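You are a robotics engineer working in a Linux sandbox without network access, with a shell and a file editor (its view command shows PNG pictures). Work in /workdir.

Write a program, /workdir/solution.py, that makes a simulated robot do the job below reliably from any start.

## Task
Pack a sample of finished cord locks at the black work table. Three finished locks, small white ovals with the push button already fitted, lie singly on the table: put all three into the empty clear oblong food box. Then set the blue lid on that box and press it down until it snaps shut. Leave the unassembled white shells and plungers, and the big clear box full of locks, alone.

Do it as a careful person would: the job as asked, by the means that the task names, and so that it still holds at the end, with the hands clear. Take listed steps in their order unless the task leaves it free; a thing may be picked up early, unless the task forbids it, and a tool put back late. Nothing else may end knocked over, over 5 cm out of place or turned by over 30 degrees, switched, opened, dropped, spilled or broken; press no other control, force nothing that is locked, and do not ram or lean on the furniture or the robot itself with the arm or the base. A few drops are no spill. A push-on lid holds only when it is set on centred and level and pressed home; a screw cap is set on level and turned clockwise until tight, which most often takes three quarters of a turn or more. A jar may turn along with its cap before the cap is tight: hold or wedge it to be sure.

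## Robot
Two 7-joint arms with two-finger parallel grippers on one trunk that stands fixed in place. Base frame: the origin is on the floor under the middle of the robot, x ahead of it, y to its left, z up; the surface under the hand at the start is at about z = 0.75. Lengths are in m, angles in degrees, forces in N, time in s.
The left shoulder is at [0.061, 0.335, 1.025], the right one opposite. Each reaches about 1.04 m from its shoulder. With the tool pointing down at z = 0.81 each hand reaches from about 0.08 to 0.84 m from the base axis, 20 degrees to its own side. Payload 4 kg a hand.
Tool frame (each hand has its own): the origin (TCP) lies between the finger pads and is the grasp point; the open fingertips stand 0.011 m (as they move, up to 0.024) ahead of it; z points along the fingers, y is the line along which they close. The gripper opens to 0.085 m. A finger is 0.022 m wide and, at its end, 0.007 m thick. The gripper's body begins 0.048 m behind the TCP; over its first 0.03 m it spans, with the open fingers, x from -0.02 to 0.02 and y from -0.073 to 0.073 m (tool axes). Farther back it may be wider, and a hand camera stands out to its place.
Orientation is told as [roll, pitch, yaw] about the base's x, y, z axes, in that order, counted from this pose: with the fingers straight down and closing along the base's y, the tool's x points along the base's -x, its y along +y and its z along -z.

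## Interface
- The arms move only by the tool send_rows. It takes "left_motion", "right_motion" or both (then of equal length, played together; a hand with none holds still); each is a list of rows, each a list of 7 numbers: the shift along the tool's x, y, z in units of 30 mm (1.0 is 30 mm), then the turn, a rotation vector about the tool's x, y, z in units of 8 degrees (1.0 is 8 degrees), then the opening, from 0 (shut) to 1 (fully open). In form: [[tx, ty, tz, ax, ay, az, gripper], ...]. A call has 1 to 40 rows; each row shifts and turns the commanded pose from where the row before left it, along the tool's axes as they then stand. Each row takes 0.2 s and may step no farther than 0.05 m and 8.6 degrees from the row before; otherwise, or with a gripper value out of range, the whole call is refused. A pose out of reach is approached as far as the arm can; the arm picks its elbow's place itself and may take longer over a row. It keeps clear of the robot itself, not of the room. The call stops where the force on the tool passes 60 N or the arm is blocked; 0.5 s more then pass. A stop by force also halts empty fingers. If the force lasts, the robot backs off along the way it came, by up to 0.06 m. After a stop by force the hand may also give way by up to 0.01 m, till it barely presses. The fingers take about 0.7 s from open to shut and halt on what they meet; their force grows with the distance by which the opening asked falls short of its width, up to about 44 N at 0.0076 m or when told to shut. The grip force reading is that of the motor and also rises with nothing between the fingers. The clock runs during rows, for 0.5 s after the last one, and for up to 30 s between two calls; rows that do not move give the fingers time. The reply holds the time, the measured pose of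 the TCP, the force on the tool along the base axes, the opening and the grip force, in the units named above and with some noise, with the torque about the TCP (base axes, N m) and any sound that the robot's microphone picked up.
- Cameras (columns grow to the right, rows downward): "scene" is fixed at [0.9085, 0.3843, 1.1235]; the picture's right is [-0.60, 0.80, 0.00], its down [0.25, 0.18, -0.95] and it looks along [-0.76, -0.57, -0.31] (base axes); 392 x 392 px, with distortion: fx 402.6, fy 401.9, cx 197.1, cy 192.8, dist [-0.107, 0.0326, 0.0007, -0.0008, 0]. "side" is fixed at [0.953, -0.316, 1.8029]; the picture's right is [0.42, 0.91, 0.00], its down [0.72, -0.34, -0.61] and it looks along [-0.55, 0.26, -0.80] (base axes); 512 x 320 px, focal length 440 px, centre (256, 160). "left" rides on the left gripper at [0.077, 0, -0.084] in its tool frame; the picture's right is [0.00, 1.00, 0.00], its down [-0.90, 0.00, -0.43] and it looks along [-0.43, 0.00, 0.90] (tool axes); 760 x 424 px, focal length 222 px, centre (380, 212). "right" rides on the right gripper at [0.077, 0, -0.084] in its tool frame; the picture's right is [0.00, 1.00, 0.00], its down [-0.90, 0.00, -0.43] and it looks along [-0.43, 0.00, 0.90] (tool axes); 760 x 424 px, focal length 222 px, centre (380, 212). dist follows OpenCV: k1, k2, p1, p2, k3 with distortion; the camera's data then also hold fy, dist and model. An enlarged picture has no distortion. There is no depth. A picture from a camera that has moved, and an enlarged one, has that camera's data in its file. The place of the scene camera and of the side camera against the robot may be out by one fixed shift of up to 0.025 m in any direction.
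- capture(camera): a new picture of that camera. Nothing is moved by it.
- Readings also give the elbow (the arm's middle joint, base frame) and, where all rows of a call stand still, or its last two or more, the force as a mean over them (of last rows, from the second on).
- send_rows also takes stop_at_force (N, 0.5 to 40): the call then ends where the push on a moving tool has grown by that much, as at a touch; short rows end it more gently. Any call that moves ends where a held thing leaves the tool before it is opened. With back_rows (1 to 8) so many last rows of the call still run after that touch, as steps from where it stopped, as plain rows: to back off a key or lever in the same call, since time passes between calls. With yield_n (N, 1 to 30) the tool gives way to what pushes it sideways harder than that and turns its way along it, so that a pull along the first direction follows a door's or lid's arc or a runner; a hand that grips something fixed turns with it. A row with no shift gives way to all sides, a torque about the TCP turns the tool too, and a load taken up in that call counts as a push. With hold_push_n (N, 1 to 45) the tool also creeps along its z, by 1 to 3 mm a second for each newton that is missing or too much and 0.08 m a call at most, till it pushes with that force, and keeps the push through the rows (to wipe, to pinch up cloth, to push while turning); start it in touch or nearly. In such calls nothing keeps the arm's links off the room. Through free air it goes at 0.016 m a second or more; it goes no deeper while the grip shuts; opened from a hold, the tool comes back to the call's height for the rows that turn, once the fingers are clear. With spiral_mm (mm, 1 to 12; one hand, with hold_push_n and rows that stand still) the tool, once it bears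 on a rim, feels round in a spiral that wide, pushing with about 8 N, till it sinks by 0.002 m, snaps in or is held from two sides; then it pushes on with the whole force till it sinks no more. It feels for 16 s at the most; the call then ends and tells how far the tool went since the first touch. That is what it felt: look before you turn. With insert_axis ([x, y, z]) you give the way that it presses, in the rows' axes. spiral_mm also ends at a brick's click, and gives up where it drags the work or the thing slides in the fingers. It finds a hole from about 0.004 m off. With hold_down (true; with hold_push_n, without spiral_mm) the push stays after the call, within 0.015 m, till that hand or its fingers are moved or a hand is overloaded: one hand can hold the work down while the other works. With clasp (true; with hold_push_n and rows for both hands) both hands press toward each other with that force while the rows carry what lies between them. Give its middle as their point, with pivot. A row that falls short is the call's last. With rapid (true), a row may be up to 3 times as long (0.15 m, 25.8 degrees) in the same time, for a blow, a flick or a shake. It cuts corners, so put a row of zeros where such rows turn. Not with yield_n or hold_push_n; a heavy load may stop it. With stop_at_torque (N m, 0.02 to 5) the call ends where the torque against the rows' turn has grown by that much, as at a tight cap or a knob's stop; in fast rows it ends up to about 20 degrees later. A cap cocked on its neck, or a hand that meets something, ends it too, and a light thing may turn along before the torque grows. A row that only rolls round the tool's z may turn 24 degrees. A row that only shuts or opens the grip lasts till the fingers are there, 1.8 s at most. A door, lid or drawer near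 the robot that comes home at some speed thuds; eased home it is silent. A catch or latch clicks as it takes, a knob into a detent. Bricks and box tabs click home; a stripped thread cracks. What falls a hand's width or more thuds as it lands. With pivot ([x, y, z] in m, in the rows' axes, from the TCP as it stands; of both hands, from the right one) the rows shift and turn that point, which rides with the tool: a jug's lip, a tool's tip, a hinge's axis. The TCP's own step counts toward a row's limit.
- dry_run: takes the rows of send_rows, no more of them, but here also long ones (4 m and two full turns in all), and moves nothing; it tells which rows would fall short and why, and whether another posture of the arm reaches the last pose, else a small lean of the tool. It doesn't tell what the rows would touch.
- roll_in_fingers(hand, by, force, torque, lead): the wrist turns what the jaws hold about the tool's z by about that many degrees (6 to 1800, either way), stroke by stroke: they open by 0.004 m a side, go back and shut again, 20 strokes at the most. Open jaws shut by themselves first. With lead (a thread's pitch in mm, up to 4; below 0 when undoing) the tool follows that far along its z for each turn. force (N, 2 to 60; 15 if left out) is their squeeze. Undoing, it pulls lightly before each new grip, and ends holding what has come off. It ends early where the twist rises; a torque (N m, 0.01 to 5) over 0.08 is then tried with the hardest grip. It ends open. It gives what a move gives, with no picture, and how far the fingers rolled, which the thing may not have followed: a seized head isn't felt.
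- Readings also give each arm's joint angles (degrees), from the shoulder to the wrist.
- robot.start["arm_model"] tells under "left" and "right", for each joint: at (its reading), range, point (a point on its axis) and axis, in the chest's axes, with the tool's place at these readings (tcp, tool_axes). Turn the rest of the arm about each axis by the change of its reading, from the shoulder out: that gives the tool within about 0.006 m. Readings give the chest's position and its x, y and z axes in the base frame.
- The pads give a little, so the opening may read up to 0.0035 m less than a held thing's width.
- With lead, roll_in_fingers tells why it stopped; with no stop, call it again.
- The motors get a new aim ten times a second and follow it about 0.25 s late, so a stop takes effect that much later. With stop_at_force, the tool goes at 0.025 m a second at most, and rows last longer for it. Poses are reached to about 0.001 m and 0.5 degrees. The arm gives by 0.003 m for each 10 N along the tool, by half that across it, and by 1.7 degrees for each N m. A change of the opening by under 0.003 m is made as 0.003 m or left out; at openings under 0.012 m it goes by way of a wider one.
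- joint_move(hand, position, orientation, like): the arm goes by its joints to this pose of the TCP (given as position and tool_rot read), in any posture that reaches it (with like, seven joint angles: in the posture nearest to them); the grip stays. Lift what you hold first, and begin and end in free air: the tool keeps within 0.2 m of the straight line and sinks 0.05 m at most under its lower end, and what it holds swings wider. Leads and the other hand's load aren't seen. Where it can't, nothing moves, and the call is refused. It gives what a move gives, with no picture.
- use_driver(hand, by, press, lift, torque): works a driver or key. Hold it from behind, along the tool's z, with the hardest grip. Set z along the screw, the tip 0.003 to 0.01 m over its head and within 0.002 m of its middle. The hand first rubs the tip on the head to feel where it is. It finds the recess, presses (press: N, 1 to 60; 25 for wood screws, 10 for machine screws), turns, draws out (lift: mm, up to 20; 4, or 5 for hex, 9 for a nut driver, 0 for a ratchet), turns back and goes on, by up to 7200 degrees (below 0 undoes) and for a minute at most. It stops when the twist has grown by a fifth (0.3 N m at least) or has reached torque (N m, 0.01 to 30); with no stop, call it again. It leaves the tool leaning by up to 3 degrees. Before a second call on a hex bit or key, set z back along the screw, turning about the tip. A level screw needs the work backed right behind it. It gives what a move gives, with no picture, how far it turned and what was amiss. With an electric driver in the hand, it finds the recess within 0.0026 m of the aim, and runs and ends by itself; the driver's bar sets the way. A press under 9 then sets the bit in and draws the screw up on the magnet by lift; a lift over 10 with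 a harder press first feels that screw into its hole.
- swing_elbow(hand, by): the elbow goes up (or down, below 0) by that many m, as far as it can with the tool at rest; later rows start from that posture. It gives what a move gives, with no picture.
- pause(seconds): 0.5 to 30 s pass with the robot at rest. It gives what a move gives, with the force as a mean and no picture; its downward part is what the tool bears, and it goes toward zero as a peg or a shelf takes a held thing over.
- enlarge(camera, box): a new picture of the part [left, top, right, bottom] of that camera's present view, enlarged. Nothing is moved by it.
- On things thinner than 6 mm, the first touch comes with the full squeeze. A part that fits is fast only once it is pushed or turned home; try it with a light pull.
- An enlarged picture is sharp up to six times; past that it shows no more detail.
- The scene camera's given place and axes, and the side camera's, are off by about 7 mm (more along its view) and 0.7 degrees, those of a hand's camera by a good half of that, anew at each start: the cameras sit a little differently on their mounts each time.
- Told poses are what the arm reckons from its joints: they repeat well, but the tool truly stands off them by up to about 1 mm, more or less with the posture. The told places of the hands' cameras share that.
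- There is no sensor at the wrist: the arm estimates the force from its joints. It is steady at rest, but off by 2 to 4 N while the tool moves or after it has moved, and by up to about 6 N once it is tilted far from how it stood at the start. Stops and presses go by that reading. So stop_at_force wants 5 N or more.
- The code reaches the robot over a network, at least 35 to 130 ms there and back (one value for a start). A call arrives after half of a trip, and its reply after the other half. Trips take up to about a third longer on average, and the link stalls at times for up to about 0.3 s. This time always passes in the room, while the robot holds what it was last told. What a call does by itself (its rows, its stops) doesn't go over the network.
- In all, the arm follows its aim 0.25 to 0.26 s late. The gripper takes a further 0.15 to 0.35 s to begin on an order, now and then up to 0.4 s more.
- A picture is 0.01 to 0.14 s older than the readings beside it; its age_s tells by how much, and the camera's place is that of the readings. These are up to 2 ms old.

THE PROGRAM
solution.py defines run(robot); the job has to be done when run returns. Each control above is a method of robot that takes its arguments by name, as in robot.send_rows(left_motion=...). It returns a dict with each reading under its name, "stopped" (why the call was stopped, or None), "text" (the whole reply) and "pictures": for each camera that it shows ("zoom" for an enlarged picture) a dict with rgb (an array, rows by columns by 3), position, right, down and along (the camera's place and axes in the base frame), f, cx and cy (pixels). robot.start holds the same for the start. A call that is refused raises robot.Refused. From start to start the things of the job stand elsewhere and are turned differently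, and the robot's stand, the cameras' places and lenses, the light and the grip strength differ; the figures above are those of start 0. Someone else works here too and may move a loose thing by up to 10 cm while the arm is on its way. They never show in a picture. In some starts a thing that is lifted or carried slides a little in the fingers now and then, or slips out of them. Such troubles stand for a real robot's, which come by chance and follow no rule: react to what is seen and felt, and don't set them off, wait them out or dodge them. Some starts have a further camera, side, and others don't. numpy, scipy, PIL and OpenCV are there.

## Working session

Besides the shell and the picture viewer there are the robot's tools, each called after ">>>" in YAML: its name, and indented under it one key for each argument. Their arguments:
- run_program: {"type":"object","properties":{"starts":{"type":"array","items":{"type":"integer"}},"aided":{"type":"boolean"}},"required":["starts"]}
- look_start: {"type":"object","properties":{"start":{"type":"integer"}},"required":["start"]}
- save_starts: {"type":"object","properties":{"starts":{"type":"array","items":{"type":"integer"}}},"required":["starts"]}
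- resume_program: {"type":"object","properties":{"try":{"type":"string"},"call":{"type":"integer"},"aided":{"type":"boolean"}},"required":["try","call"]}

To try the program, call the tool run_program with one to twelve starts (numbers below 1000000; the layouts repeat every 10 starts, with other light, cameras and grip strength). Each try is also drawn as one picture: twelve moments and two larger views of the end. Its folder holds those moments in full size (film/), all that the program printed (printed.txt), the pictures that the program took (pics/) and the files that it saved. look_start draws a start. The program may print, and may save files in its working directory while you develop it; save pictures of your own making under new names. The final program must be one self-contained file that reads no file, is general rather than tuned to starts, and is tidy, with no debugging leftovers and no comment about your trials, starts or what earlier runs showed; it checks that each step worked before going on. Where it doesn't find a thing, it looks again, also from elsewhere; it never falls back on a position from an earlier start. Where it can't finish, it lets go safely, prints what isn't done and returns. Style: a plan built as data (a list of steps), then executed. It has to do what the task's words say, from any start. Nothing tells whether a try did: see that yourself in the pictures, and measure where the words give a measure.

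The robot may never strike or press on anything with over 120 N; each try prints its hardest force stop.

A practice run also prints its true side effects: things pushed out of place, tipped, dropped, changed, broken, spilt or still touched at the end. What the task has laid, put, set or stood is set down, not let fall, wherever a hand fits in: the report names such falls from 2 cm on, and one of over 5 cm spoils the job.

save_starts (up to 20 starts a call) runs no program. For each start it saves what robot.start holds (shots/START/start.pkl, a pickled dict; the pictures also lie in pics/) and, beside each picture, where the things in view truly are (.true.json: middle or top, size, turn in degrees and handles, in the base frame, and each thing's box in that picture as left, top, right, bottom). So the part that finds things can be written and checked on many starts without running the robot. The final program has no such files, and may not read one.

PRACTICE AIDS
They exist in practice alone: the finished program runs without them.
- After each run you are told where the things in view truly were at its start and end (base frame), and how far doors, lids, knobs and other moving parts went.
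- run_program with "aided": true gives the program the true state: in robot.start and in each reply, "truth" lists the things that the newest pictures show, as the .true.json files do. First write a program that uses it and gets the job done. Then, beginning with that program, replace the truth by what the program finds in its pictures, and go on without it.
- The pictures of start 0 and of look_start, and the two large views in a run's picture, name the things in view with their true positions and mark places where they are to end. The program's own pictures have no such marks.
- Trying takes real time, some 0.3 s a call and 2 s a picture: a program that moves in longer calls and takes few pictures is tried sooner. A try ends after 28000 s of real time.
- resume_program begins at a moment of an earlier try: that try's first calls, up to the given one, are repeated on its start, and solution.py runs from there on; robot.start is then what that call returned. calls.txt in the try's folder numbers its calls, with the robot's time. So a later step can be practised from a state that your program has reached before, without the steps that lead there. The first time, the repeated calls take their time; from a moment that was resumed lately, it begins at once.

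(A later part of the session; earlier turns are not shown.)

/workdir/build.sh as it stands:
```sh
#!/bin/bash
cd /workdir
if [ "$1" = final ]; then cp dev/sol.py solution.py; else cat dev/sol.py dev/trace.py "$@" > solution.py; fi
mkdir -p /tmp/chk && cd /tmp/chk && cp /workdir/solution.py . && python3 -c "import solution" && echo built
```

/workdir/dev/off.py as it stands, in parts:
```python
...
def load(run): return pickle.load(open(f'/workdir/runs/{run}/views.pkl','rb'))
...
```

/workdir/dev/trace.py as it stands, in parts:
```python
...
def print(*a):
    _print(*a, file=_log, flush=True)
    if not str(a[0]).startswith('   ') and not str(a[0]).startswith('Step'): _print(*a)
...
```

```bash
cd /workdir && cp dev/sol.py dev/sol_v6.py && ./build.sh final && cmp solution.py dev/sol.py && echo same
```

```text
built
same
```

>>> run_program:
  starts: [120,121,122,123,124,125,126,127,128,129]
  aided: false

```text
start 120: the program ran to its end; ended at 204 s after 100 calls; force stops 0; side effects: none; picture: runs/058_start120/film.png
truly, at the start (base frame, m): finished cord lock middle [0.58, 0.03, 0.754], turned 90.0 degrees; lidded box middle [0.381, -0.09, 0.78], turned -170.0 degrees; finished cord lock middle [0.44, -0.23, 0.754], turned 90.0 degrees; finished cord lock middle [0.36, -0.21, 0.754], turned 90.0 degrees; lid middle [0.46, 0.121, 0.763], turned 90.0 degrees; cord lock button middle [0.447, -0.23, 0.754], slid to -0.0 (shut 0.0, open 0.004); cord lock button middle [0.367, -0.21, 0.754], slid to -0.0 (shut 0.0, open 0.004); cord lock button middle [0.587, 0.03, 0.754], slid to -0.0 (shut 0.0, open 0.004); bench scale tare button middle [0.584, -0.185, 0.769], slid to -0.0 (shut 0.0, open 0.002); parts scoop middle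 [0.648, -0.262, 0.771], turned -180.0 degrees; spring stock bag middle [0.622, -0.445, 0.761]; shell stock bag middle [0.619, -0.551, 0.766]; bench scale middle [0.67, -0.13, 0.759], turned -90.0 degrees; work lamp middle [0.83, 0.011, 0.978], turned 0.0 degrees; clear cup middle [0.755, -0.465, 0.785], turned 90.0 degrees
truly, at the end (base frame, m): finished cord lock middle [0.404, -0.095, 0.758], turned -170.0 degrees; lidded box middle [0.383, -0.083, 0.78], turned -170.0 degrees; finished cord lock middle [0.399, -0.064, 0.758], turned 9.0 degrees; finished cord lock middle [0.362, -0.1, 0.758], turned 8.0 degrees; spring stock bag middle [0.622, -0.445, 0.761]; lid middle [0.383, -0.083, 0.809], turned 9.0 degrees; shell stock bag middle [0.619, -0.551, 0.766]; cord lock button middle [0.363, -0.107, 0.758], slid to -0.0 (shut 0.0, open 0.004); bench scale tare button middle [0.584, -0.185, 0.769], slid to -0.0 (shut 0.0, open 0.002); cord lock button middle [0.403, -0.088, 0.758], slid to -0.0 (shut 0.0, open 0.004)
truly, parts that move: cord lock button slides from 0 (shut) to 4 (open) mm: -0 at the start, -0 to -0 on the way, -0 at the end; bench scale tare button slides from 0 (shut) to 2 (open) mm: -0 at the start, -0 to -0 on the way, -0 at the end; work lamp switch slides from 0 (shut) to 2 (open) mm: -0 at the start, -0 to -0 on the way, -0 at the end
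Step: find the food box.
Step: put lock 1 of 3 into the box.
Step: put lock 2 of 3 into the box.
Step: put lock 3 of 3 into the box.
Step: set the lid on the box.
Step: see that the box is still in its place.
Step: press the lid shut.
Done: the locks are in the box and its lid has snapped shut.

start 121: the program ran to its end; ended at 216 s after 101 calls; force stops 0; side effects: none; picture: runs/058_start121/film.png
truly, at the start (base frame, m): finished cord lock middle [0.58, 0.08, 0.754], turned 90.0 degrees; lidded box middle [0.461, -0.016, 0.78], turned -81.0 degrees; finished cord lock middle [0.44, -0.18, 0.754], turned 90.0 degrees; finished cord lock middle [0.36, -0.16, 0.754], turned 90.0 degrees; bench scale tare button middle [0.584, -0.135, 0.769], slid to -0.0 (shut 0.0, open 0.002); cord lock button middle [0.447, -0.18, 0.754], slid to -0.0 (shut 0.0, open 0.004); parts scoop middle [0.648, -0.212, 0.771], turned -180.0 degrees; cord lock button middle [0.367, -0.16, 0.754], slid to -0.0 (shut 0.0, open 0.004); bench scale middle [0.67, -0.08, 0.759], turned -90.0 degrees; lid middle [0.46, 0.171, 0.763], turned 90.0 degrees; spring stock bag middle [0.622, -0.395, 0.761]; cord lock button middle [0.587, 0.08, 0.754], slid to -0.0 (shut 0.0, open 0.004); purple cord bag middle [0.826, -0.267, 0.785]; long lilac cord middle [0.826, -0.264, 0.782]; clear cup middle [0.755, -0.415, 0.785], turned 90.0 degrees; long lilac cord middle [0.824, -0.267, 0.778]
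truly, at the end (base frame, m): finished cord lock middle [0.443, -0.032, 0.758], turned 99.0 degrees; lidded box middle [0.456, -0.012, 0.78], turned -81.0 degrees; finished cord lock middle [0.476, -0.033, 0.758], turned -80.0 degrees; finished cord lock middle [0.44, 0.008, 0.758], turned -82.0 degrees; spring stock bag middle [0.622, -0.395, 0.761]; shell stock bag middle [0.619, -0.501, 0.766]
truly, parts that move: bench scale tare button slides from 0 (shut) to 2 (open) mm: -0 at the start, -0 to -0 on the way, -0 at the end; cord lock button slides from 0 (shut) to 4 (open) mm: -0 at the start, -0 to -0 on the way, -0 at the end; work lamp switch slides from 0 (shut) to 2 (open) mm: -0 at the start, -0 to -0 on the way, -0 at the end
Step: find the food box.
Step: put lock 1 of 3 into the box.
Step: put lock 2 of 3 into the box.
Step: put lock 3 of 3 into the box.
Step: set the lid on the box.
Step: see that the box is still in its place.
Step: press the lid shut.
Done: the locks are in the box and its lid has snapped shut.

start 122: the program ran to its end; ended at 221 s after 100 calls; force stops 0; side effects: none; picture: runs/058_start122/film.png
truly, at the start (base frame, m): finished cord lock middle [0.63, 0.13, 0.754], turned 90.0 degrees; lidded box middle [0.498, -0.001, 0.78], turned -92.0 degrees; finished cord lock middle [0.49, -0.13, 0.754], turned 90.0 degrees; finished cord lock middle [0.41, -0.11, 0.754], turned 90.0 degrees; cord lock button middle [0.417, -0.11, 0.754], slid to -0.0 (shut 0.0, open 0.004); cord lock button middle [0.497, -0.13, 0.754], slid to -0.0 (shut 0.0, open 0.004); lid middle [0.51, 0.221, 0.763], turned 90.0 degrees; bench scale tare button middle [0.634, -0.085, 0.769], slid to -0.0 (shut 0.0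, open 0.002); parts scoop middle [0.698, -0.162, 0.771], turned -180.0 degrees; bench scale middle [0.72, -0.03, 0.759], turned -90.0 degrees; spring stock bag middle [0.672, -0.345, 0.761]
truly, at the end (base frame, m): finished cord lock middle [0.503, 0.021, 0.758], turned -92.0 degrees; lidded box middle [0.49, 0.003, 0.78], turned -92.0 degrees; finished cord lock middle [0.475, 0.023, 0.758], turned 89.0 degrees; finished cord lock middle [0.504, -0.019, 0.758], turned 89.0 degrees; shell stock bag middle [0.669, -0.451, 0.766]
truly, parts that move: cord lock button slides from 0 (shut) to 4 (open) mm: -0 at the start, -0 to -0 on the way, -0 at the end; bench scale tare button slides from 0 (shut) to 2 (open) mm: -0 at the start, -0 to -0 on the way, -0 at the end; work lamp switch slides from 0 (shut) to 2 (open) mm: -0 at the start, -0 to -0 on the way, -0 at the end
Step: find the food box.
Step: put lock 1 of 3 into the box.
Step: put lock 2 of 3 into the box.
Step: put lock 3 of 3 into the box.
Step: set the lid on the box.
Step: see that the box is still in its place.
Step: press the lid shut.
Done: the locks are in the box and its lid has snapped shut.

start 123: the program ran to its end; ended at 214 s after 100 calls; force stops 0; side effects: none; picture: runs/058_start123/film.png
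truly, at the start (base frame, m): finished cord lock middle [0.63, 0.08, 0.754], turned 90.0 degrees; lidded box middle [0.541, -0.047, 0.78], turned -95.0 degrees; finished cord lock middle [0.49, -0.18, 0.754], turned 90.0 degrees; finished cord lock middle [0.41, -0.16, 0.754], turned 90.0 degrees; cord lock button middle [0.497, -0.18, 0.754], slid to -0.0 (shut 0.0, open 0.004); cord lock button middle [0.417, -0.16, 0.754], slid to -0.0 (shut 0.0, open 0.004); bench scale tare button middle [0.634, -0.135, 0.769], slid to -0.0 (shut 0.0, open 0.002); lid middle [0.51, 0.171, 0.763], turned 90.0 degrees; parts scoop middle [0.698, -0.212, 0.771], turned -180.0 degrees; spring stock bag middle [0.672, -0.395, 0.761]; cord lock button middle [0.637, 0.08, 0.754], slid to -0.0 (shut 0.0, open 0.004); bench scale middle [0.72, -0.08, 0.759], turned -90.0 degrees; shell stock bag middle [0.669, -0.501, 0.766]
truly, at the end (base frame, m): finished cord lock middle [0.553, -0.027, 0.758], turned -95.0 degrees; lidded box middle [0.536, -0.043, 0.78], turned -95.0 degrees; finished cord lock middle [0.523, -0.024, 0.758], turned 85.0 degrees; finished cord lock middle [0.548, -0.065, 0.758], turned 86.0 degrees; spring stock bag middle [0.672, -0.395, 0.761]
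truly, parts that move: cord lock button slides from 0 (shut) to 4 (open) mm: -0 at the start, -0 to -0 on the way, -0 at the end; bench scale tare button slides from 0 (shut) to 2 (open) mm: -0 at the start, -0 to -0 on the way, -0 at the end; work lamp switch slides from 0 (shut) to 2 (open) mm: -0 at the start, -0 to -0 on the way, -0 at the end
Step: find the food box.
Step: put lock 1 of 3 into the box.
Step: put lock 2 of 3 into the box.
Step: put lock 3 of 3 into the box.
Step: set the lid on the box.
Step: see that the box is still in its place.
Step: press the lid shut.
Done: the locks are in the box and its lid has snapped shut.

start 124: the program ran to its end; ended at 230 s after 116 calls; force stops 0; side effects: none; picture: runs/058_start124/film.png
truly, at the start (base frame, m): finished cord lock middle [0.58, 0.08, 0.754], turned 90.0 degrees; lidded box middle [0.423, -0.042, 0.78], turned 165.0 degrees; finished cord lock middle [0.44, -0.18, 0.754], turned 90.0 degrees; finished cord lock middle [0.36, -0.16, 0.754], turned 90.0 degrees; lid middle [0.46, 0.171, 0.763], turned 90.0 degrees; cord lock button middle [0.587, 0.08, 0.754], slid to -0.0 (shut 0.0, open 0.004); cord lock button middle [0.447, -0.18, 0.754], slid to -0.0 (shut 0.0, open 0.004); cord lock button middle [0.367, -0.16, 0.754], slid to -0.0 (shut 0.0, open 0.004); bench scale tare button middle [0.584, -0.135, 0.769], slid to -0.0 (shut 0.0, open 0.002); parts scoop middle [0.648, -0.212, 0.771], turned -180.0 degrees; bench scale middle [0.67, -0.08, 0.759], turned -90.0 degrees; work lamp middle [0.83, 0.061, 0.978], turned 0.0 degrees; spring stock bag middle [0.622, -0.395, 0.761]
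truly, at the end (base frame, m): finished cord lock middle [0.429, -0.067, 0.758], turned 164.0 degrees; lidded box middle [0.416, -0.048, 0.78], turned 165.0 degrees; finished cord lock middle [0.389, -0.055, 0.758], turned -19.0 degrees; finished cord lock middle [0.438, -0.036, 0.758], turned -3.0 degrees; spring stock bag middle [0.622, -0.395, 0.761]; shell stock bag middle [0.619, -0.501, 0.766]
truly, parts that move: cord lock button slides from 0 (shut) to 4 (open) mm: -0 at the start, -0 to -0 on the way, -0 at the end; bench scale tare button slides from 0 (shut) to 2 (open) mm: -0 at the start, -0 to -0 on the way, -0 at the end; work lamp switch slides from 0 (shut) to 2 (open) mm: -0 at the start, -0 to -0 on the way, -0 at the end
Step: find the food box.
Step: put lock 1 of 3 into the box.
Step: put lock 2 of 3 into the box.
Step: put lock 3 of 3 into the box.
Step: set the lid on the box.
  Setback: it slipped out of the fingers.
Step: see that the box is still in its place.
Step: press the lid shut.
Done: the locks are in the box and its lid has snapped shut.

start 125: the program ran to its end; ended at 207 s after 100 calls; force stops 0; side effects: none; picture: runs/058_start125/film.png
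truly, at the start (base frame, m): finished cord lock middle [0.63, 0.08, 0.754], turned 90.0 degrees; lidded box middle [0.485, -0.029, 0.78], turned 170.0 degrees; finished cord lock middle [0.49, -0.18, 0.754], turned 90.0 degrees; finished cord lock middle [0.41, -0.16, 0.754], turned 90.0 degrees; cord lock button middle [0.417, -0.16, 0.754], slid to -0.0 (shut 0.0, open 0.004); cord lock button middle [0.497, -0.18, 0.754], slid to -0.0 (shut 0.0, open 0.004); lid middle [0.51, 0.17, 0.763], turned 90.0 degrees; bench scale tare button middle [0.634, -0.135, 0.769], slid to -0.0 (shut 0.0, open 0.002); cord lock button middle [0.637, 0.08, 0.754], slid to -0.0 (shut 0.0, open 0.004); parts scoop middle [0.698, -0.212, 0.771], turned 180.0 degrees; bench scale middle [0.72, -0.08, 0.759], turned -90.0 degrees
truly, at the end (base frame, m): finished cord lock middle [0.492, -0.051, 0.758], turned 168.0 degrees; lidded box middle [0.476, -0.035, 0.78], turned 170.0 degrees; finished cord lock middle [0.455, -0.044, 0.758], turned 3.0 degrees; finished cord lock middle [0.496, -0.023, 0.758], turned -13.0 degrees; spring stock bag middle [0.672, -0.395, 0.761]
truly, parts that move: cord lock button slides from 0 (shut) to 4 (open) mm: -0 at the start, -0 to -0 on the way, -0 at the end; bench scale tare button slides from 0 (shut) to 2 (open) mm: -0 at the start, -0 to -0 on the way, -0 at the end; work lamp switch slides from 0 (shut) to 2 (open) mm: -0 at the start, -0 to -0 on the way, -0 at the end
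Step: find the food box.
Step: put lock 1 of 3 into the box.
Step: put lock 2 of 3 into the box.
Step: put lock 3 of 3 into the box.
Step: set the lid on the box.
Step: see that the box is still in its place.
Step: press the lid shut.
Done: the locks are in the box and its lid has snapped shut.

start 126: the program ran to its end; ended at 231 s after 119 calls; force stops 0; side effects: none; picture: runs/058_start126/film.png
truly, at the start (base frame, m): finished cord lock middle [0.63, 0.08, 0.754], turned 90.0 degrees; lidded box middle [0.446, -0.041, 0.78], turned -46.0 degrees; finished cord lock middle [0.49, -0.18, 0.754], turned 90.0 degrees; finished cord lock middle [0.41, -0.16, 0.754], turned 90.0 degrees; lid middle [0.51, 0.171, 0.763], turned 90.0 degrees; cord lock button middle [0.637, 0.08, 0.754], slid to -0.0 (shut 0.0, open 0.004); cord lock button middle [0.417, -0.16, 0.754], slid to -0.0 (shut 0.0, open 0.004); cord lock button middle [0.497, -0.18, 0.754], slid to -0.0 (shut 0.0, open 0.004); bench scale tare button middle [0.634, -0.135, 0.769], slid to -0.0 (shut 0.0, open 0.002); work lamp middle [0.88, 0.061, 0.978], turned 0.0 degrees
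truly, at the end (base frame, m): finished cord lock middle [0.442, -0.067, 0.758], turned 134.0 degrees; lidded box middle [0.439, -0.042, 0.78], turned -46.0 degrees; finished cord lock middle [0.413, -0.034, 0.758], turned -46.0 degrees; finished cord lock middle [0.463, -0.046, 0.758], turned -45.0 degrees; spring stock bag middle [0.672, -0.395, 0.761]
truly, parts that move: cord lock button slides from 0 (shut) to 4 (open) mm: -0 at the start, -0 to -0 on the way, -0 at the end; bench scale tare button slides from 0 (shut) to 2 (open) mm: -0 at the start, -0 to -0 on the way, -0 at the end; work lamp switch slides from 0 (shut) to 2 (open) mm: -0 at the start, -0 to -0 on the way, -0 at the end
Step: find the food box.
Step: put lock 1 of 3 into the box.
Step: put lock 2 of 3 into the box.
Step: put lock 3 of 3 into the box.
Step: set the lid on the box.
  Setback: it slipped out of the fingers.
Step: see that the box is still in its place.
Step: press the lid shut.
Done: the locks are in the box and its lid has snapped shut.

start 127: the program ran to its end; ended at 199 s after 100 calls; force stops 0; side effects: none; picture: runs/058_start127/film.png
truly, at the start (base frame, m): finished cord lock middle [0.58, 0.08, 0.754], turned 90.0 degrees; lidded box middle [0.395, -0.053, 0.78], turned -170.0 degrees; finished cord lock middle [0.44, -0.18, 0.754], turned 90.0 degrees; finished cord lock middle [0.36, -0.16, 0.754], turned 90.0 degrees; lid middle [0.46, 0.171, 0.763], turned 90.0 degrees; cord lock button middle [0.447, -0.18, 0.754], slid to -0.0 (shut 0.0, open 0.004); cord lock button middle [0.587, 0.08, 0.754], slid to -0.0 (shut 0.0, open 0.004); cord lock button middle [0.367, -0.16, 0.754], slid to -0.0 (shut 0.0, open 0.004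); bench scale tare button middle [0.584, -0.135, 0.769], slid to -0.0 (shut 0.0, open 0.002); spring stock bag middle [0.622, -0.395, 0.761]; parts scoop middle [0.648, -0.212, 0.771], turned -180.0 degrees; work lamp middle [0.83, 0.061, 0.978], turned 0.0 degrees; shell stock bag middle [0.619, -0.501, 0.766]; bench scale middle [0.67, -0.08, 0.759], turned -90.0 degrees; clear cup middle [0.755, -0.415, 0.785], turned 90.0 degrees; purple cord bag middle [0.826, -0.267, 0.785]
truly, at the end (base frame, m): finished cord lock middle [0.421, -0.057, 0.758], turned -166.0 degrees; lidded box middle [0.4, -0.045, 0.78], turned -170.0 degrees; finished cord lock middle [0.416, -0.026, 0.758], turned 20.0 degrees; finished cord lock middle [0.383, -0.062, 0.758], turned 5.0 degrees; spring stock bag middle [0.622, -0.395, 0.761]; shell stock bag middle [0.619, -0.501, 0.766]
truly, parts that move: cord lock button slides from 0 (shut) to 4 (open) mm: -0 at the start, -0 to -0 on the way, -0 at the end; bench scale tare button slides from 0 (shut) to 2 (open) mm: -0 at the start, -0 to -0 on the way, -0 at the end; work lamp switch slides from 0 (shut) to 2 (open) mm: -0 at the start, -0 to -0 on the way, -0 at the end
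Step: find the food box.
Step: put lock 1 of 3 into the box.
Step: put lock 2 of 3 into the box.
Step: put lock 3 of 3 into the box.
Step: set the lid on the box.
Step: see that the box is still in its place.
Step: press the lid shut.
Done: the locks are in the box and its lid has snapped shut.

start 128: the program ran to its end; ended at 213 s after 100 calls; force stops 0; side effects: none; picture: runs/058_start128/film.png
truly, at the start (base frame, m): finished cord lock middle [0.63, 0.08, 0.754], turned 90.0 degrees; lidded box middle [0.508, -0.061, 0.78], turned 166.0 degrees; finished cord lock middle [0.49, -0.18, 0.754], turned 90.0 degrees; finished cord lock middle [0.41, -0.16, 0.754], turned 90.0 degrees; cord lock button middle [0.497, -0.18, 0.754], slid to -0.0 (shut 0.0, open 0.004); cord lock button middle [0.417, -0.16, 0.754], slid to -0.0 (shut 0.0, open 0.004); bench scale tare button middle [0.634, -0.135, 0.769], slid to -0.0 (shut 0.0, open 0.002); lid middle [0.51, 0.17, 0.763], turned 90.0 degrees; parts scoop middle [0.698, -0.212, 0.771], turned 180.0 degrees; spring stock bag middle [0.672, -0.395, 0.761]; bench scale middle [0.72, -0.08, 0.759], turned -90.0 degrees; cord lock button middle [0.637, 0.08, 0.754], slid to -0.0 (shut 0.0, open 0.004); shell stock bag middle [0.669, -0.502, 0.766]
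truly, at the end (base frame, m): finished cord lock middle [0.513, -0.086, 0.758], turned 162.0 degrees; lidded box middle [0.5, -0.067, 0.78], turned 166.0 degrees; finished cord lock middle [0.474, -0.073, 0.758], turned -9.0 degrees; finished cord lock middle [0.522, -0.054, 0.758], turned -16.0 degrees; spring stock bag middle [0.672, -0.395, 0.761]
truly, parts that move: cord lock button slides from 0 (shut) to 4 (open) mm: -0 at the start, -0 to -0 on the way, -0 at the end; bench scale tare button slides from 0 (shut) to 2 (open) mm: -0 at the start, -0 to -0 on the way, -0 at the end; work lamp switch slides from 0 (shut) to 2 (open) mm: -0 at the start, -0 to -0 on the way, -0 at the end
Step: find the food box.
Step: put lock 1 of 3 into the box.
Step: put lock 2 of 3 into the box.
Step: put lock 3 of 3 into the box.
Step: set the lid on the box.
Step: see that the box is still in its place.
Step: press the lid shut.
Done: the locks are in the box and its lid has snapped shut.

start 129: the program ran to its end; ended at 199 s after 100 calls; force stops 0; side effects: none; picture: runs/058_start129/film.png
truly, at the start (base frame, m): finished cord lock middle [0.58, 0.13, 0.754], turned 90.0 degrees; lidded box middle [0.334, 0.009, 0.78], turned 25.0 degrees; finished cord lock middle [0.44, -0.13, 0.754], turned 90.0 degrees; finished cord lock middle [0.36, -0.11, 0.754], turned 90.0 degrees; cord lock button middle [0.447, -0.13, 0.754], slid to -0.0 (shut 0.0, open 0.004); cord lock button middle [0.367, -0.11, 0.754], slid to -0.0 (shut 0.0, open 0.004); bench scale tare button middle [0.584, -0.085, 0.769], slid to -0.0 (shut 0.0, open 0.002); lid middle [0.46, 0.22, 0.763], turned 90.0 degrees; parts scoop middle [0.648, -0.162, 0.771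], turned 180.0 degrees; bench scale middle [0.67, -0.03, 0.759], turned -90.0 degrees; spring stock bag middle [0.622, -0.345, 0.761]
truly, at the end (base frame, m): finished cord lock middle [0.358, 0.013, 0.758], turned -160.0 degrees; lidded box middle [0.334, 0.017, 0.78], turned 25.0 degrees; finished cord lock middle [0.345, 0.04, 0.758], turned 31.0 degrees; finished cord lock middle [0.324, -0.003, 0.758], turned 20.0 degrees; shell stock bag middle [0.619, -0.452, 0.766]; spring stock bag middle [0.622, -0.345, 0.761]; scorched reject shell middle [0.565, -0.62, 0.754], turned 125.0 degrees; plastic tub middle [0.655, -0.55, 0.793], turned 90.0 degrees
truly, parts that move: cord lock button slides from 0 (shut) to 4 (open) mm: -0 at the start, -0 to -0 on the way, -0 at the end; bench scale tare button slides from 0 (shut) to 2 (open) mm: -0 at the start, -0 to -0 on the way, -0 at the end; work lamp switch slides from 0 (shut) to 2 (open) mm: -0 at the start, -0 to -0 on the way, -0 at the end
Step: find the food box.
Step: put lock 1 of 3 into the box.
Step: put lock 2 of 3 into the box.
Step: put lock 3 of 3 into the box.
Step: set the lid on the box.
Step: see that the box is still in its place.
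Step: press the lid shut.
Done: the locks are in the box and its lid has snapped shut.
```

```bash
cd /workdir && ls runs/058_start124 runs/058_start124/film; ls runs/058_start124/pics | tail -5; for s in 120 121 122 123 124 125 126 127 128 129; do echo "== $s"; grep -i -n "heard\|snap\|thud" runs/058_start$s/calls.txt | cut -c1-200 | head; done; tail -12 runs/058_start124/calls.txt | cut -c1-220
```

```text
runs/058_start124:
calls.txt
film
film.png
pics
printed.txt
solution.py

runs/058_start124/film:
00_0s.png
01_19s.png
02_44s.png
03_57s.png
04_77s.png
05_89s.png
06_115s.png
07_131s.png
08_157s.png
09_178s.png
10_217s.png
11_230s.png
130_zoom.png
137_zoom.json
137_zoom.png
139_zoom.json
139_zoom.png
== 120
== 121
== 122
== 123
== 124
== 125
== 126
== 127
== 128
== 129
105 211.5 s send_rows
106 211.5 s enlarge
107 213.1 s send_rows
108 216.7 s send_rows
109 219.6 s send_rows
110 221.2 s send_rows
111 222.7 s send_rows
112 222.8 s enlarge
113 224.3 s send_rows
114 224.3 s enlarge
115 225.5 s send_rows
116 229.9 s send_rows
```

View /workdir/runs/058_start124/film.png

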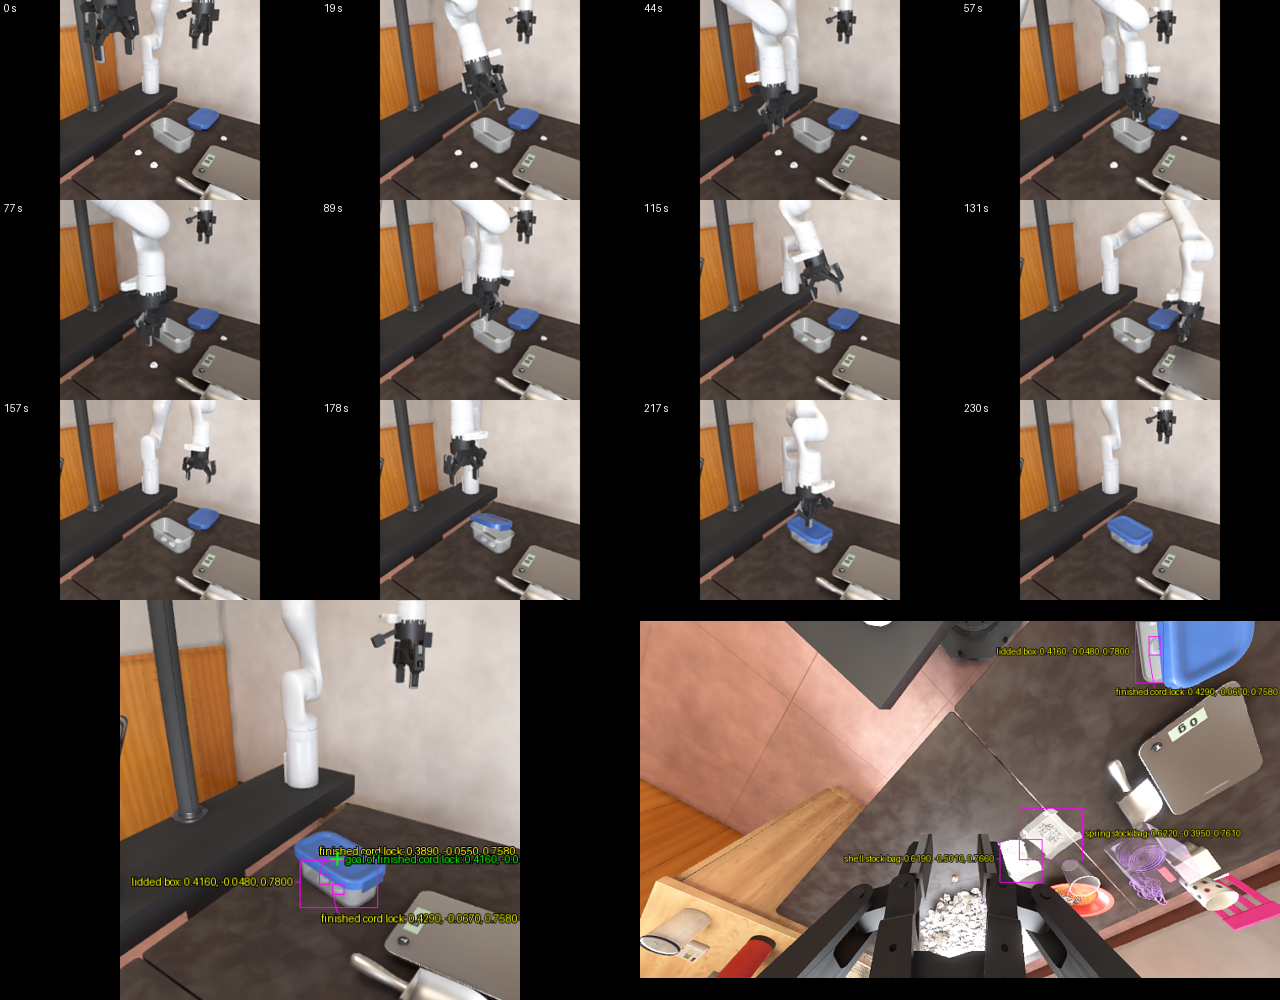

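```bash
cd /workdir && cat > dev/sheet.py <<'EOF'
import sys, glob
from PIL import Image, ImageDraw
run = sys.argv[1]
dirs = sorted(glob.glob(f"runs/{run}_start*"))
W = 300
sheet = Image.new("RGB", (W*5, (W+220)*((len(dirs)+4)//5)))
for i, d in enumerate(dirs):
    last = sorted(glob.glob(d+"/film/*.png"))[-1]
    im = Image.open(last).convert("RGB")
    import numpy as np
    a = np.asarray(im).astype(float)
    blue = (a[...,2] > 1.35*a[...,0]+12) & (a[...,2] > 1.15*a[...,1]) & (a[...,1] > 1.08*a[...,0])
    ys, xs = np.nonzero(blue)
    cx, cy = (np.median(xs), np.median(ys)) if len(xs) else (im.width/2, im.height/2)
    h = 75
    crop = im.crop((int(cx-h), int(cy-h+10), int(cx+h), int(cy+h+10))).resize((W, W), Image.LANCZOS)
    x0, y0 = W*(i%5), (W+220)*(i//5)
    sheet.paste(crop, (x0, y0))
    z = sorted(glob.glob(d+"/pics/*_zoom.png"))[-1]
    zi = Image.open(z).convert("RGB"); zi.thumbnail((W, 220))
    sheet.paste(zi, (x0, y0+W))
    ImageDraw.Draw(sheet).text((x0+4, y0+4), d.split("start")[-1], fill=(255,255,0))
sheet.save(f"dbg/ends_{run}.png")
EOF
python3 dev/sheet.py 058
```

```text
(no output)
```

View /workdir/dbg/ends_058.png

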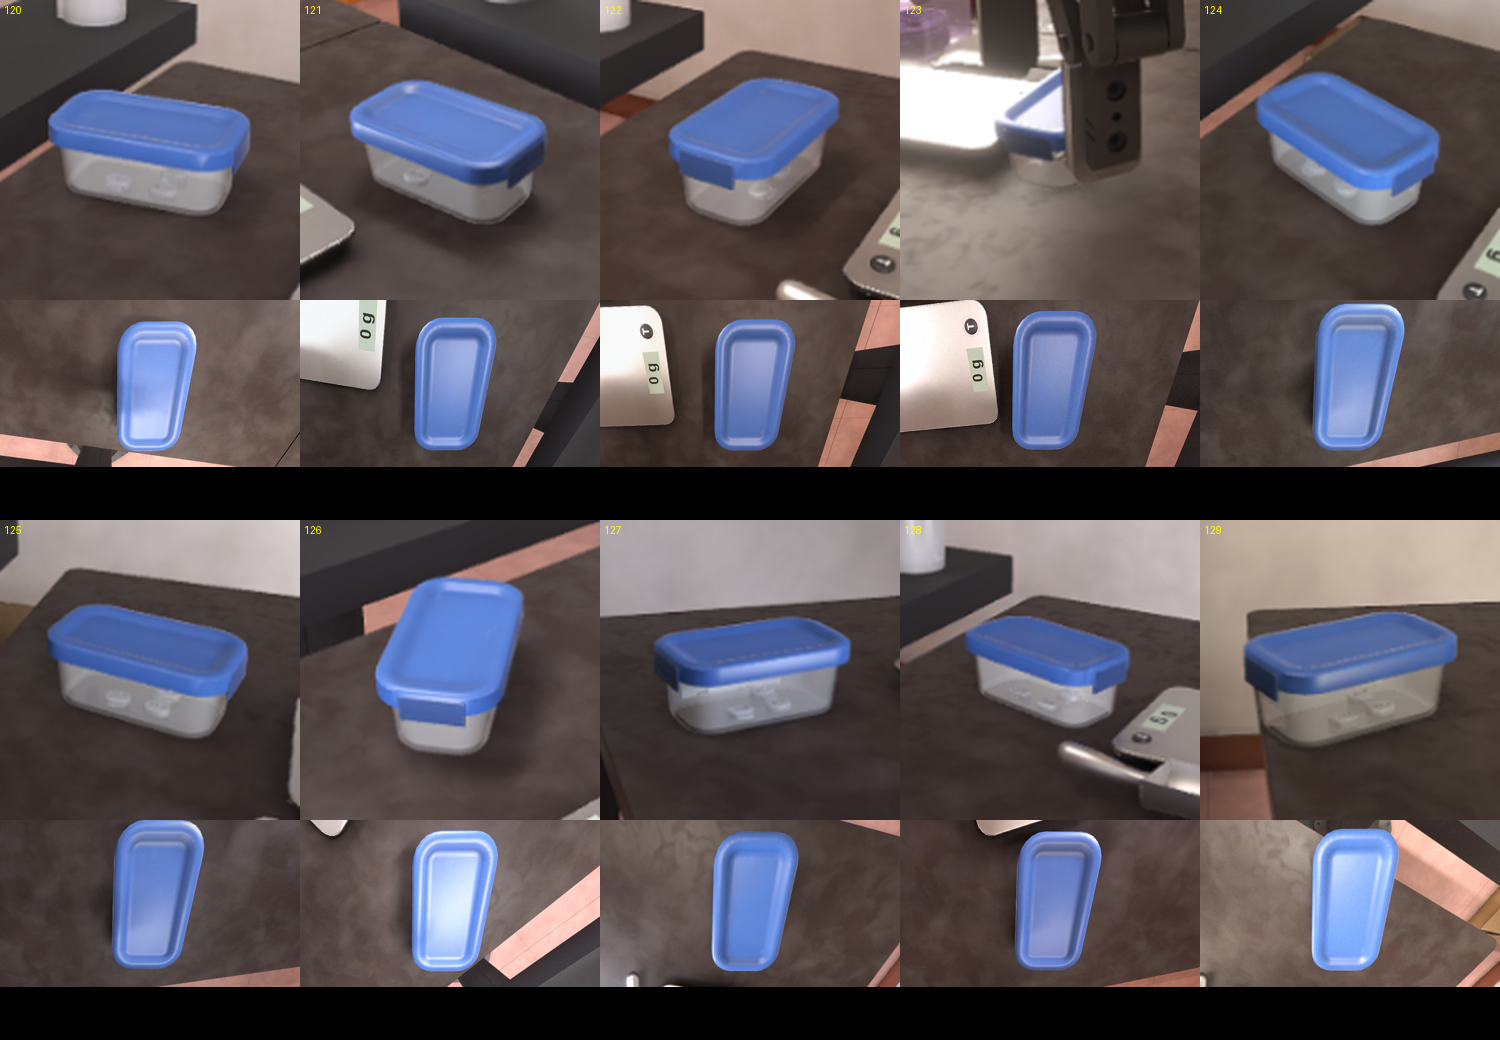

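View /workdir/runs/058_start123/film.png

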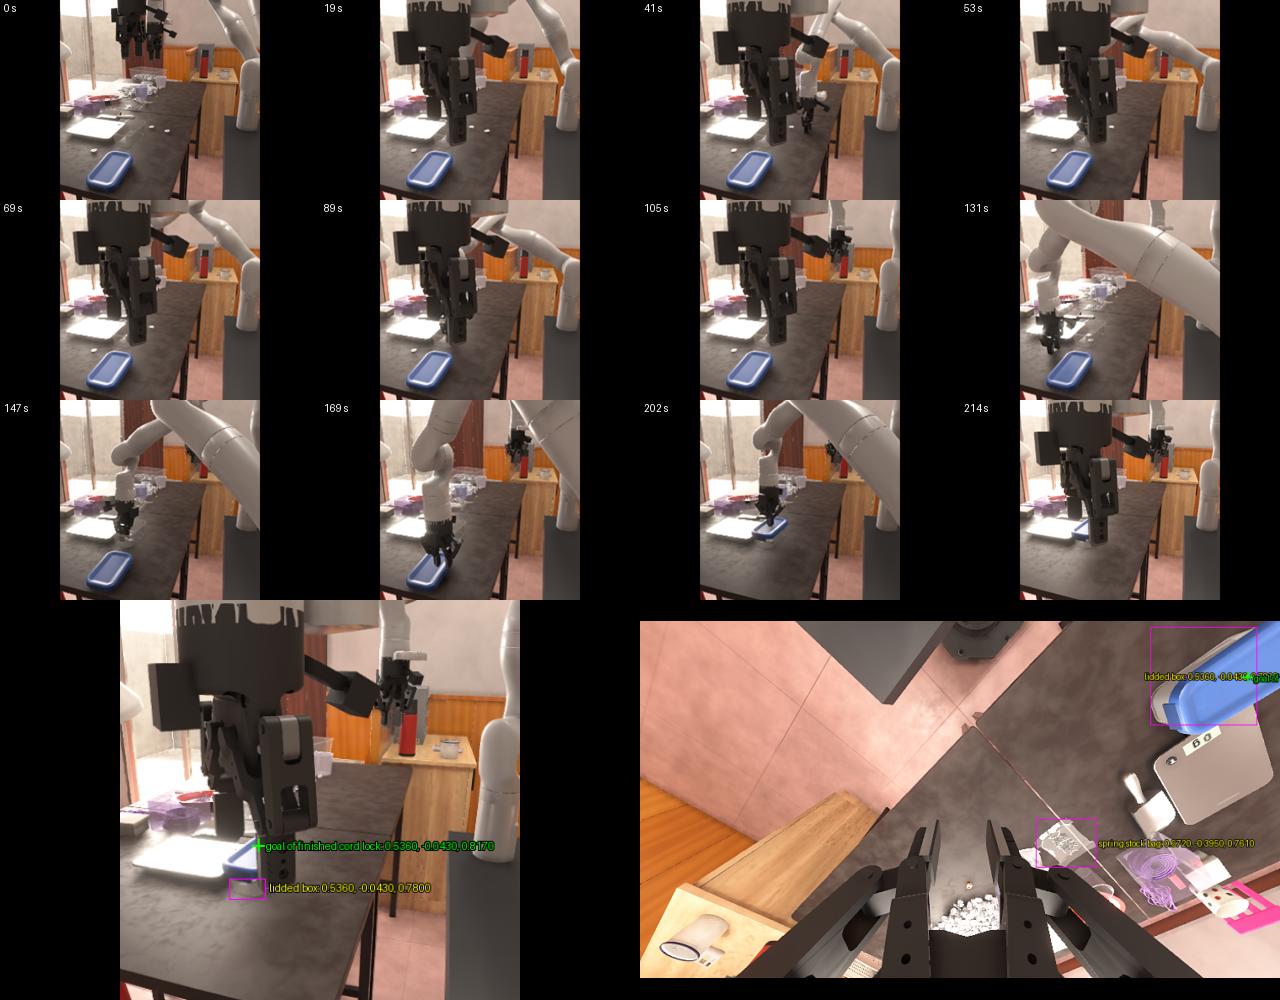

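```bash
cd /workdir && python3 - <<'EOF'
import json, glob
for d in sorted(glob.glob("runs/058_start*")):
    f = sorted(glob.glob(d+"/pics/*scene*.json"))
    g = sorted(glob.glob(d+"/pics/*side*.json"))
    print(d, [json.load(open(x)).get("position") for x in f[:1]+g[:1]])
import pickle
for s in range(20):
    try:
        st = pickle.load(open(f"shots/{s}/start.pkl","rb"))
    except Exception as e:
        print(s, e); continue
    print(s, {k: [round(x,2) for x in v["position"]] for k, v in st["pictures"].items() if k in ("scene","side")})
EOF
```

```text
runs/058_start120 [[0.7226, -0.6775, 1.1327], [0.7003, 0.2947, 1.479]]
runs/058_start121 [[0.8594, 0.4697, 1.1691], [0.8657, -0.1366, 1.4484]]
runs/058_start122 [[0.784, -0.5684, 1.1017], [0.4153, -0.9115, 1.472]]
runs/058_start123 [[0.2137, 0.6593, 1.1591], [0.9636, 0.1574, 1.3841]]
runs/058_start124 [[0.7399, -0.5898, 1.2118], [-0.2405, -0.4936, 1.7294]]
runs/058_start125 [[0.6078, -0.6776, 1.124], [0.9235, 0.2634, 1.382]]
runs/058_start126 [[0.9543, -0.3705, 1.2224], [1.1562, 0.3181, 1.6509]]
runs/058_start127 [[0.1735, -0.7509, 1.072], [-0.0032, -0.3519, 1.5211]]
runs/058_start128 [[0.9385, -0.9219, 1.1455], [0.9127, 0.229, 1.4127]]
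runs/058_start129 [[0.2185, -0.6863, 1.055], [1.0168, 0.3359, 1.7491]]
0 {'scene': [np.float64(0.91), np.float64(0.38), np.float64(1.12)], 'side': [np.float64(0.95), np.float64(-0.32), np.float64(1.8)]}
1 {'scene': [np.float64(0.67), np.float64(-0.64), np.float64(1.14)], 'side': [np.float64(0.89), np.float64(-0.05), np.float64(1.44)]}
2 {'scene': [np.float64(0.97), np.float64(-0.35), np.float64(1.18)], 'side': [np.float64(0.02), np.float64(-0.31), np.float64(1.46)]}
3 {'scene': [np.float64(1.05), np.float64(-0.33), np.float64(1.09)], 'side': [np.float64(0.8), np.float64(-0.72), np.float64(1.67)]}
4 {'scene': [np.float64(0.9), np.float64(-0.5), np.float64(1.06)], 'side': [np.float64(0.89), np.float64(-0.01), np.float64(1.45)]}
5 {'scene': [np.float64(0.7), np.float64(0.58), np.float64(1.24)], 'side': [np.float64(0.79), np.float64(-0.5), np.float64(1.37)]}
6 {'scene': [np.float64(1.2), np.float64(-0.72), np.float64(1.19)], 'side': [np.float64(0.88), np.float64(0.32), np.float64(1.38)]}
7 {'scene': [np.float64(0.26), np.float64(-0.69), np.float64(1.16)], 'side': [np.float64(0.81), np.float64(0.12), np.float64(1.5)]}
8 {'scene': [np.float64(0.69), np.float64(-0.7), np.float64(1.06)], 'side': [np.float64(0.82), np.float64(-0.22), np.float64(1.52)]}
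9 {'scene': [np.float64(0.92), np.float64(-0.42), np.float64(1.13)], 'side': [np.float64(0.75), np.float64(0.35), np.float64(1.48)]}
10 {'scene': [np.float64(0.97), np.float64(-0.4), np.float64(1.11)], 'side': [np.float64(-0.09), np.float64(-0.34), np.float64(1.45)]}
11 {'scene': [np.float64(0.93), np.float64(-0.39), np.float64(1.11)], 'side': [np.float64(0.81), np.float64(0.27), np.float64(1.45)]}
12 {'scene': [np.float64(0.22), np.float64(-0.68), np.float64(1.11)], 'side': [np.float64(1.17), np.float64(0.44), np.float64(1.59)]}
13 {'scene': [np.float64(0.97), np.float64(-0.51), np.float64(1.06)], 'side': [np.float64(0.85), np.float64(-0.19), np.float64(1.52)]}
14 {'scene': [np.float64(0.28), np.float64(-0.69), np.float64(1.15)], 'side': [np.float64(-0.2), np.float64(-0.45), np.float64(1.76)]}
15 {'scene': [np.float64(1.03), np.float64(-0.32), np.float64(1.19)], 'side': [np.float64(0.07), np.float64(-0.45), np.float64(1.46)]}
16 {'scene': [np.float64(0.07), np.float64(-0.66), np.float64(1.05)], 'side': [np.float64(0.95), np.float64(-0.06), np.float64(1.43)]}
17 {'scene': [np.float64(0.57), np.float64(-0.68), np.float64(1.18)], 'side': [np.float64(0.04), np.float64(-0.4), np.float64(1.5)]}
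18 {'scene': [np.float64(0.85), np.float64(-0.58), np.float64(1.09)], 'side': [np.float64(0.97), np.float64(0.11), np.float64(1.4)]}
19 {'scene': [np.float64(0.92), np.float64(0.45), np.float64(1.13)], 'side': [np.float64(0.75), np.float64(-0.16), np.float64(1.55)]}
```

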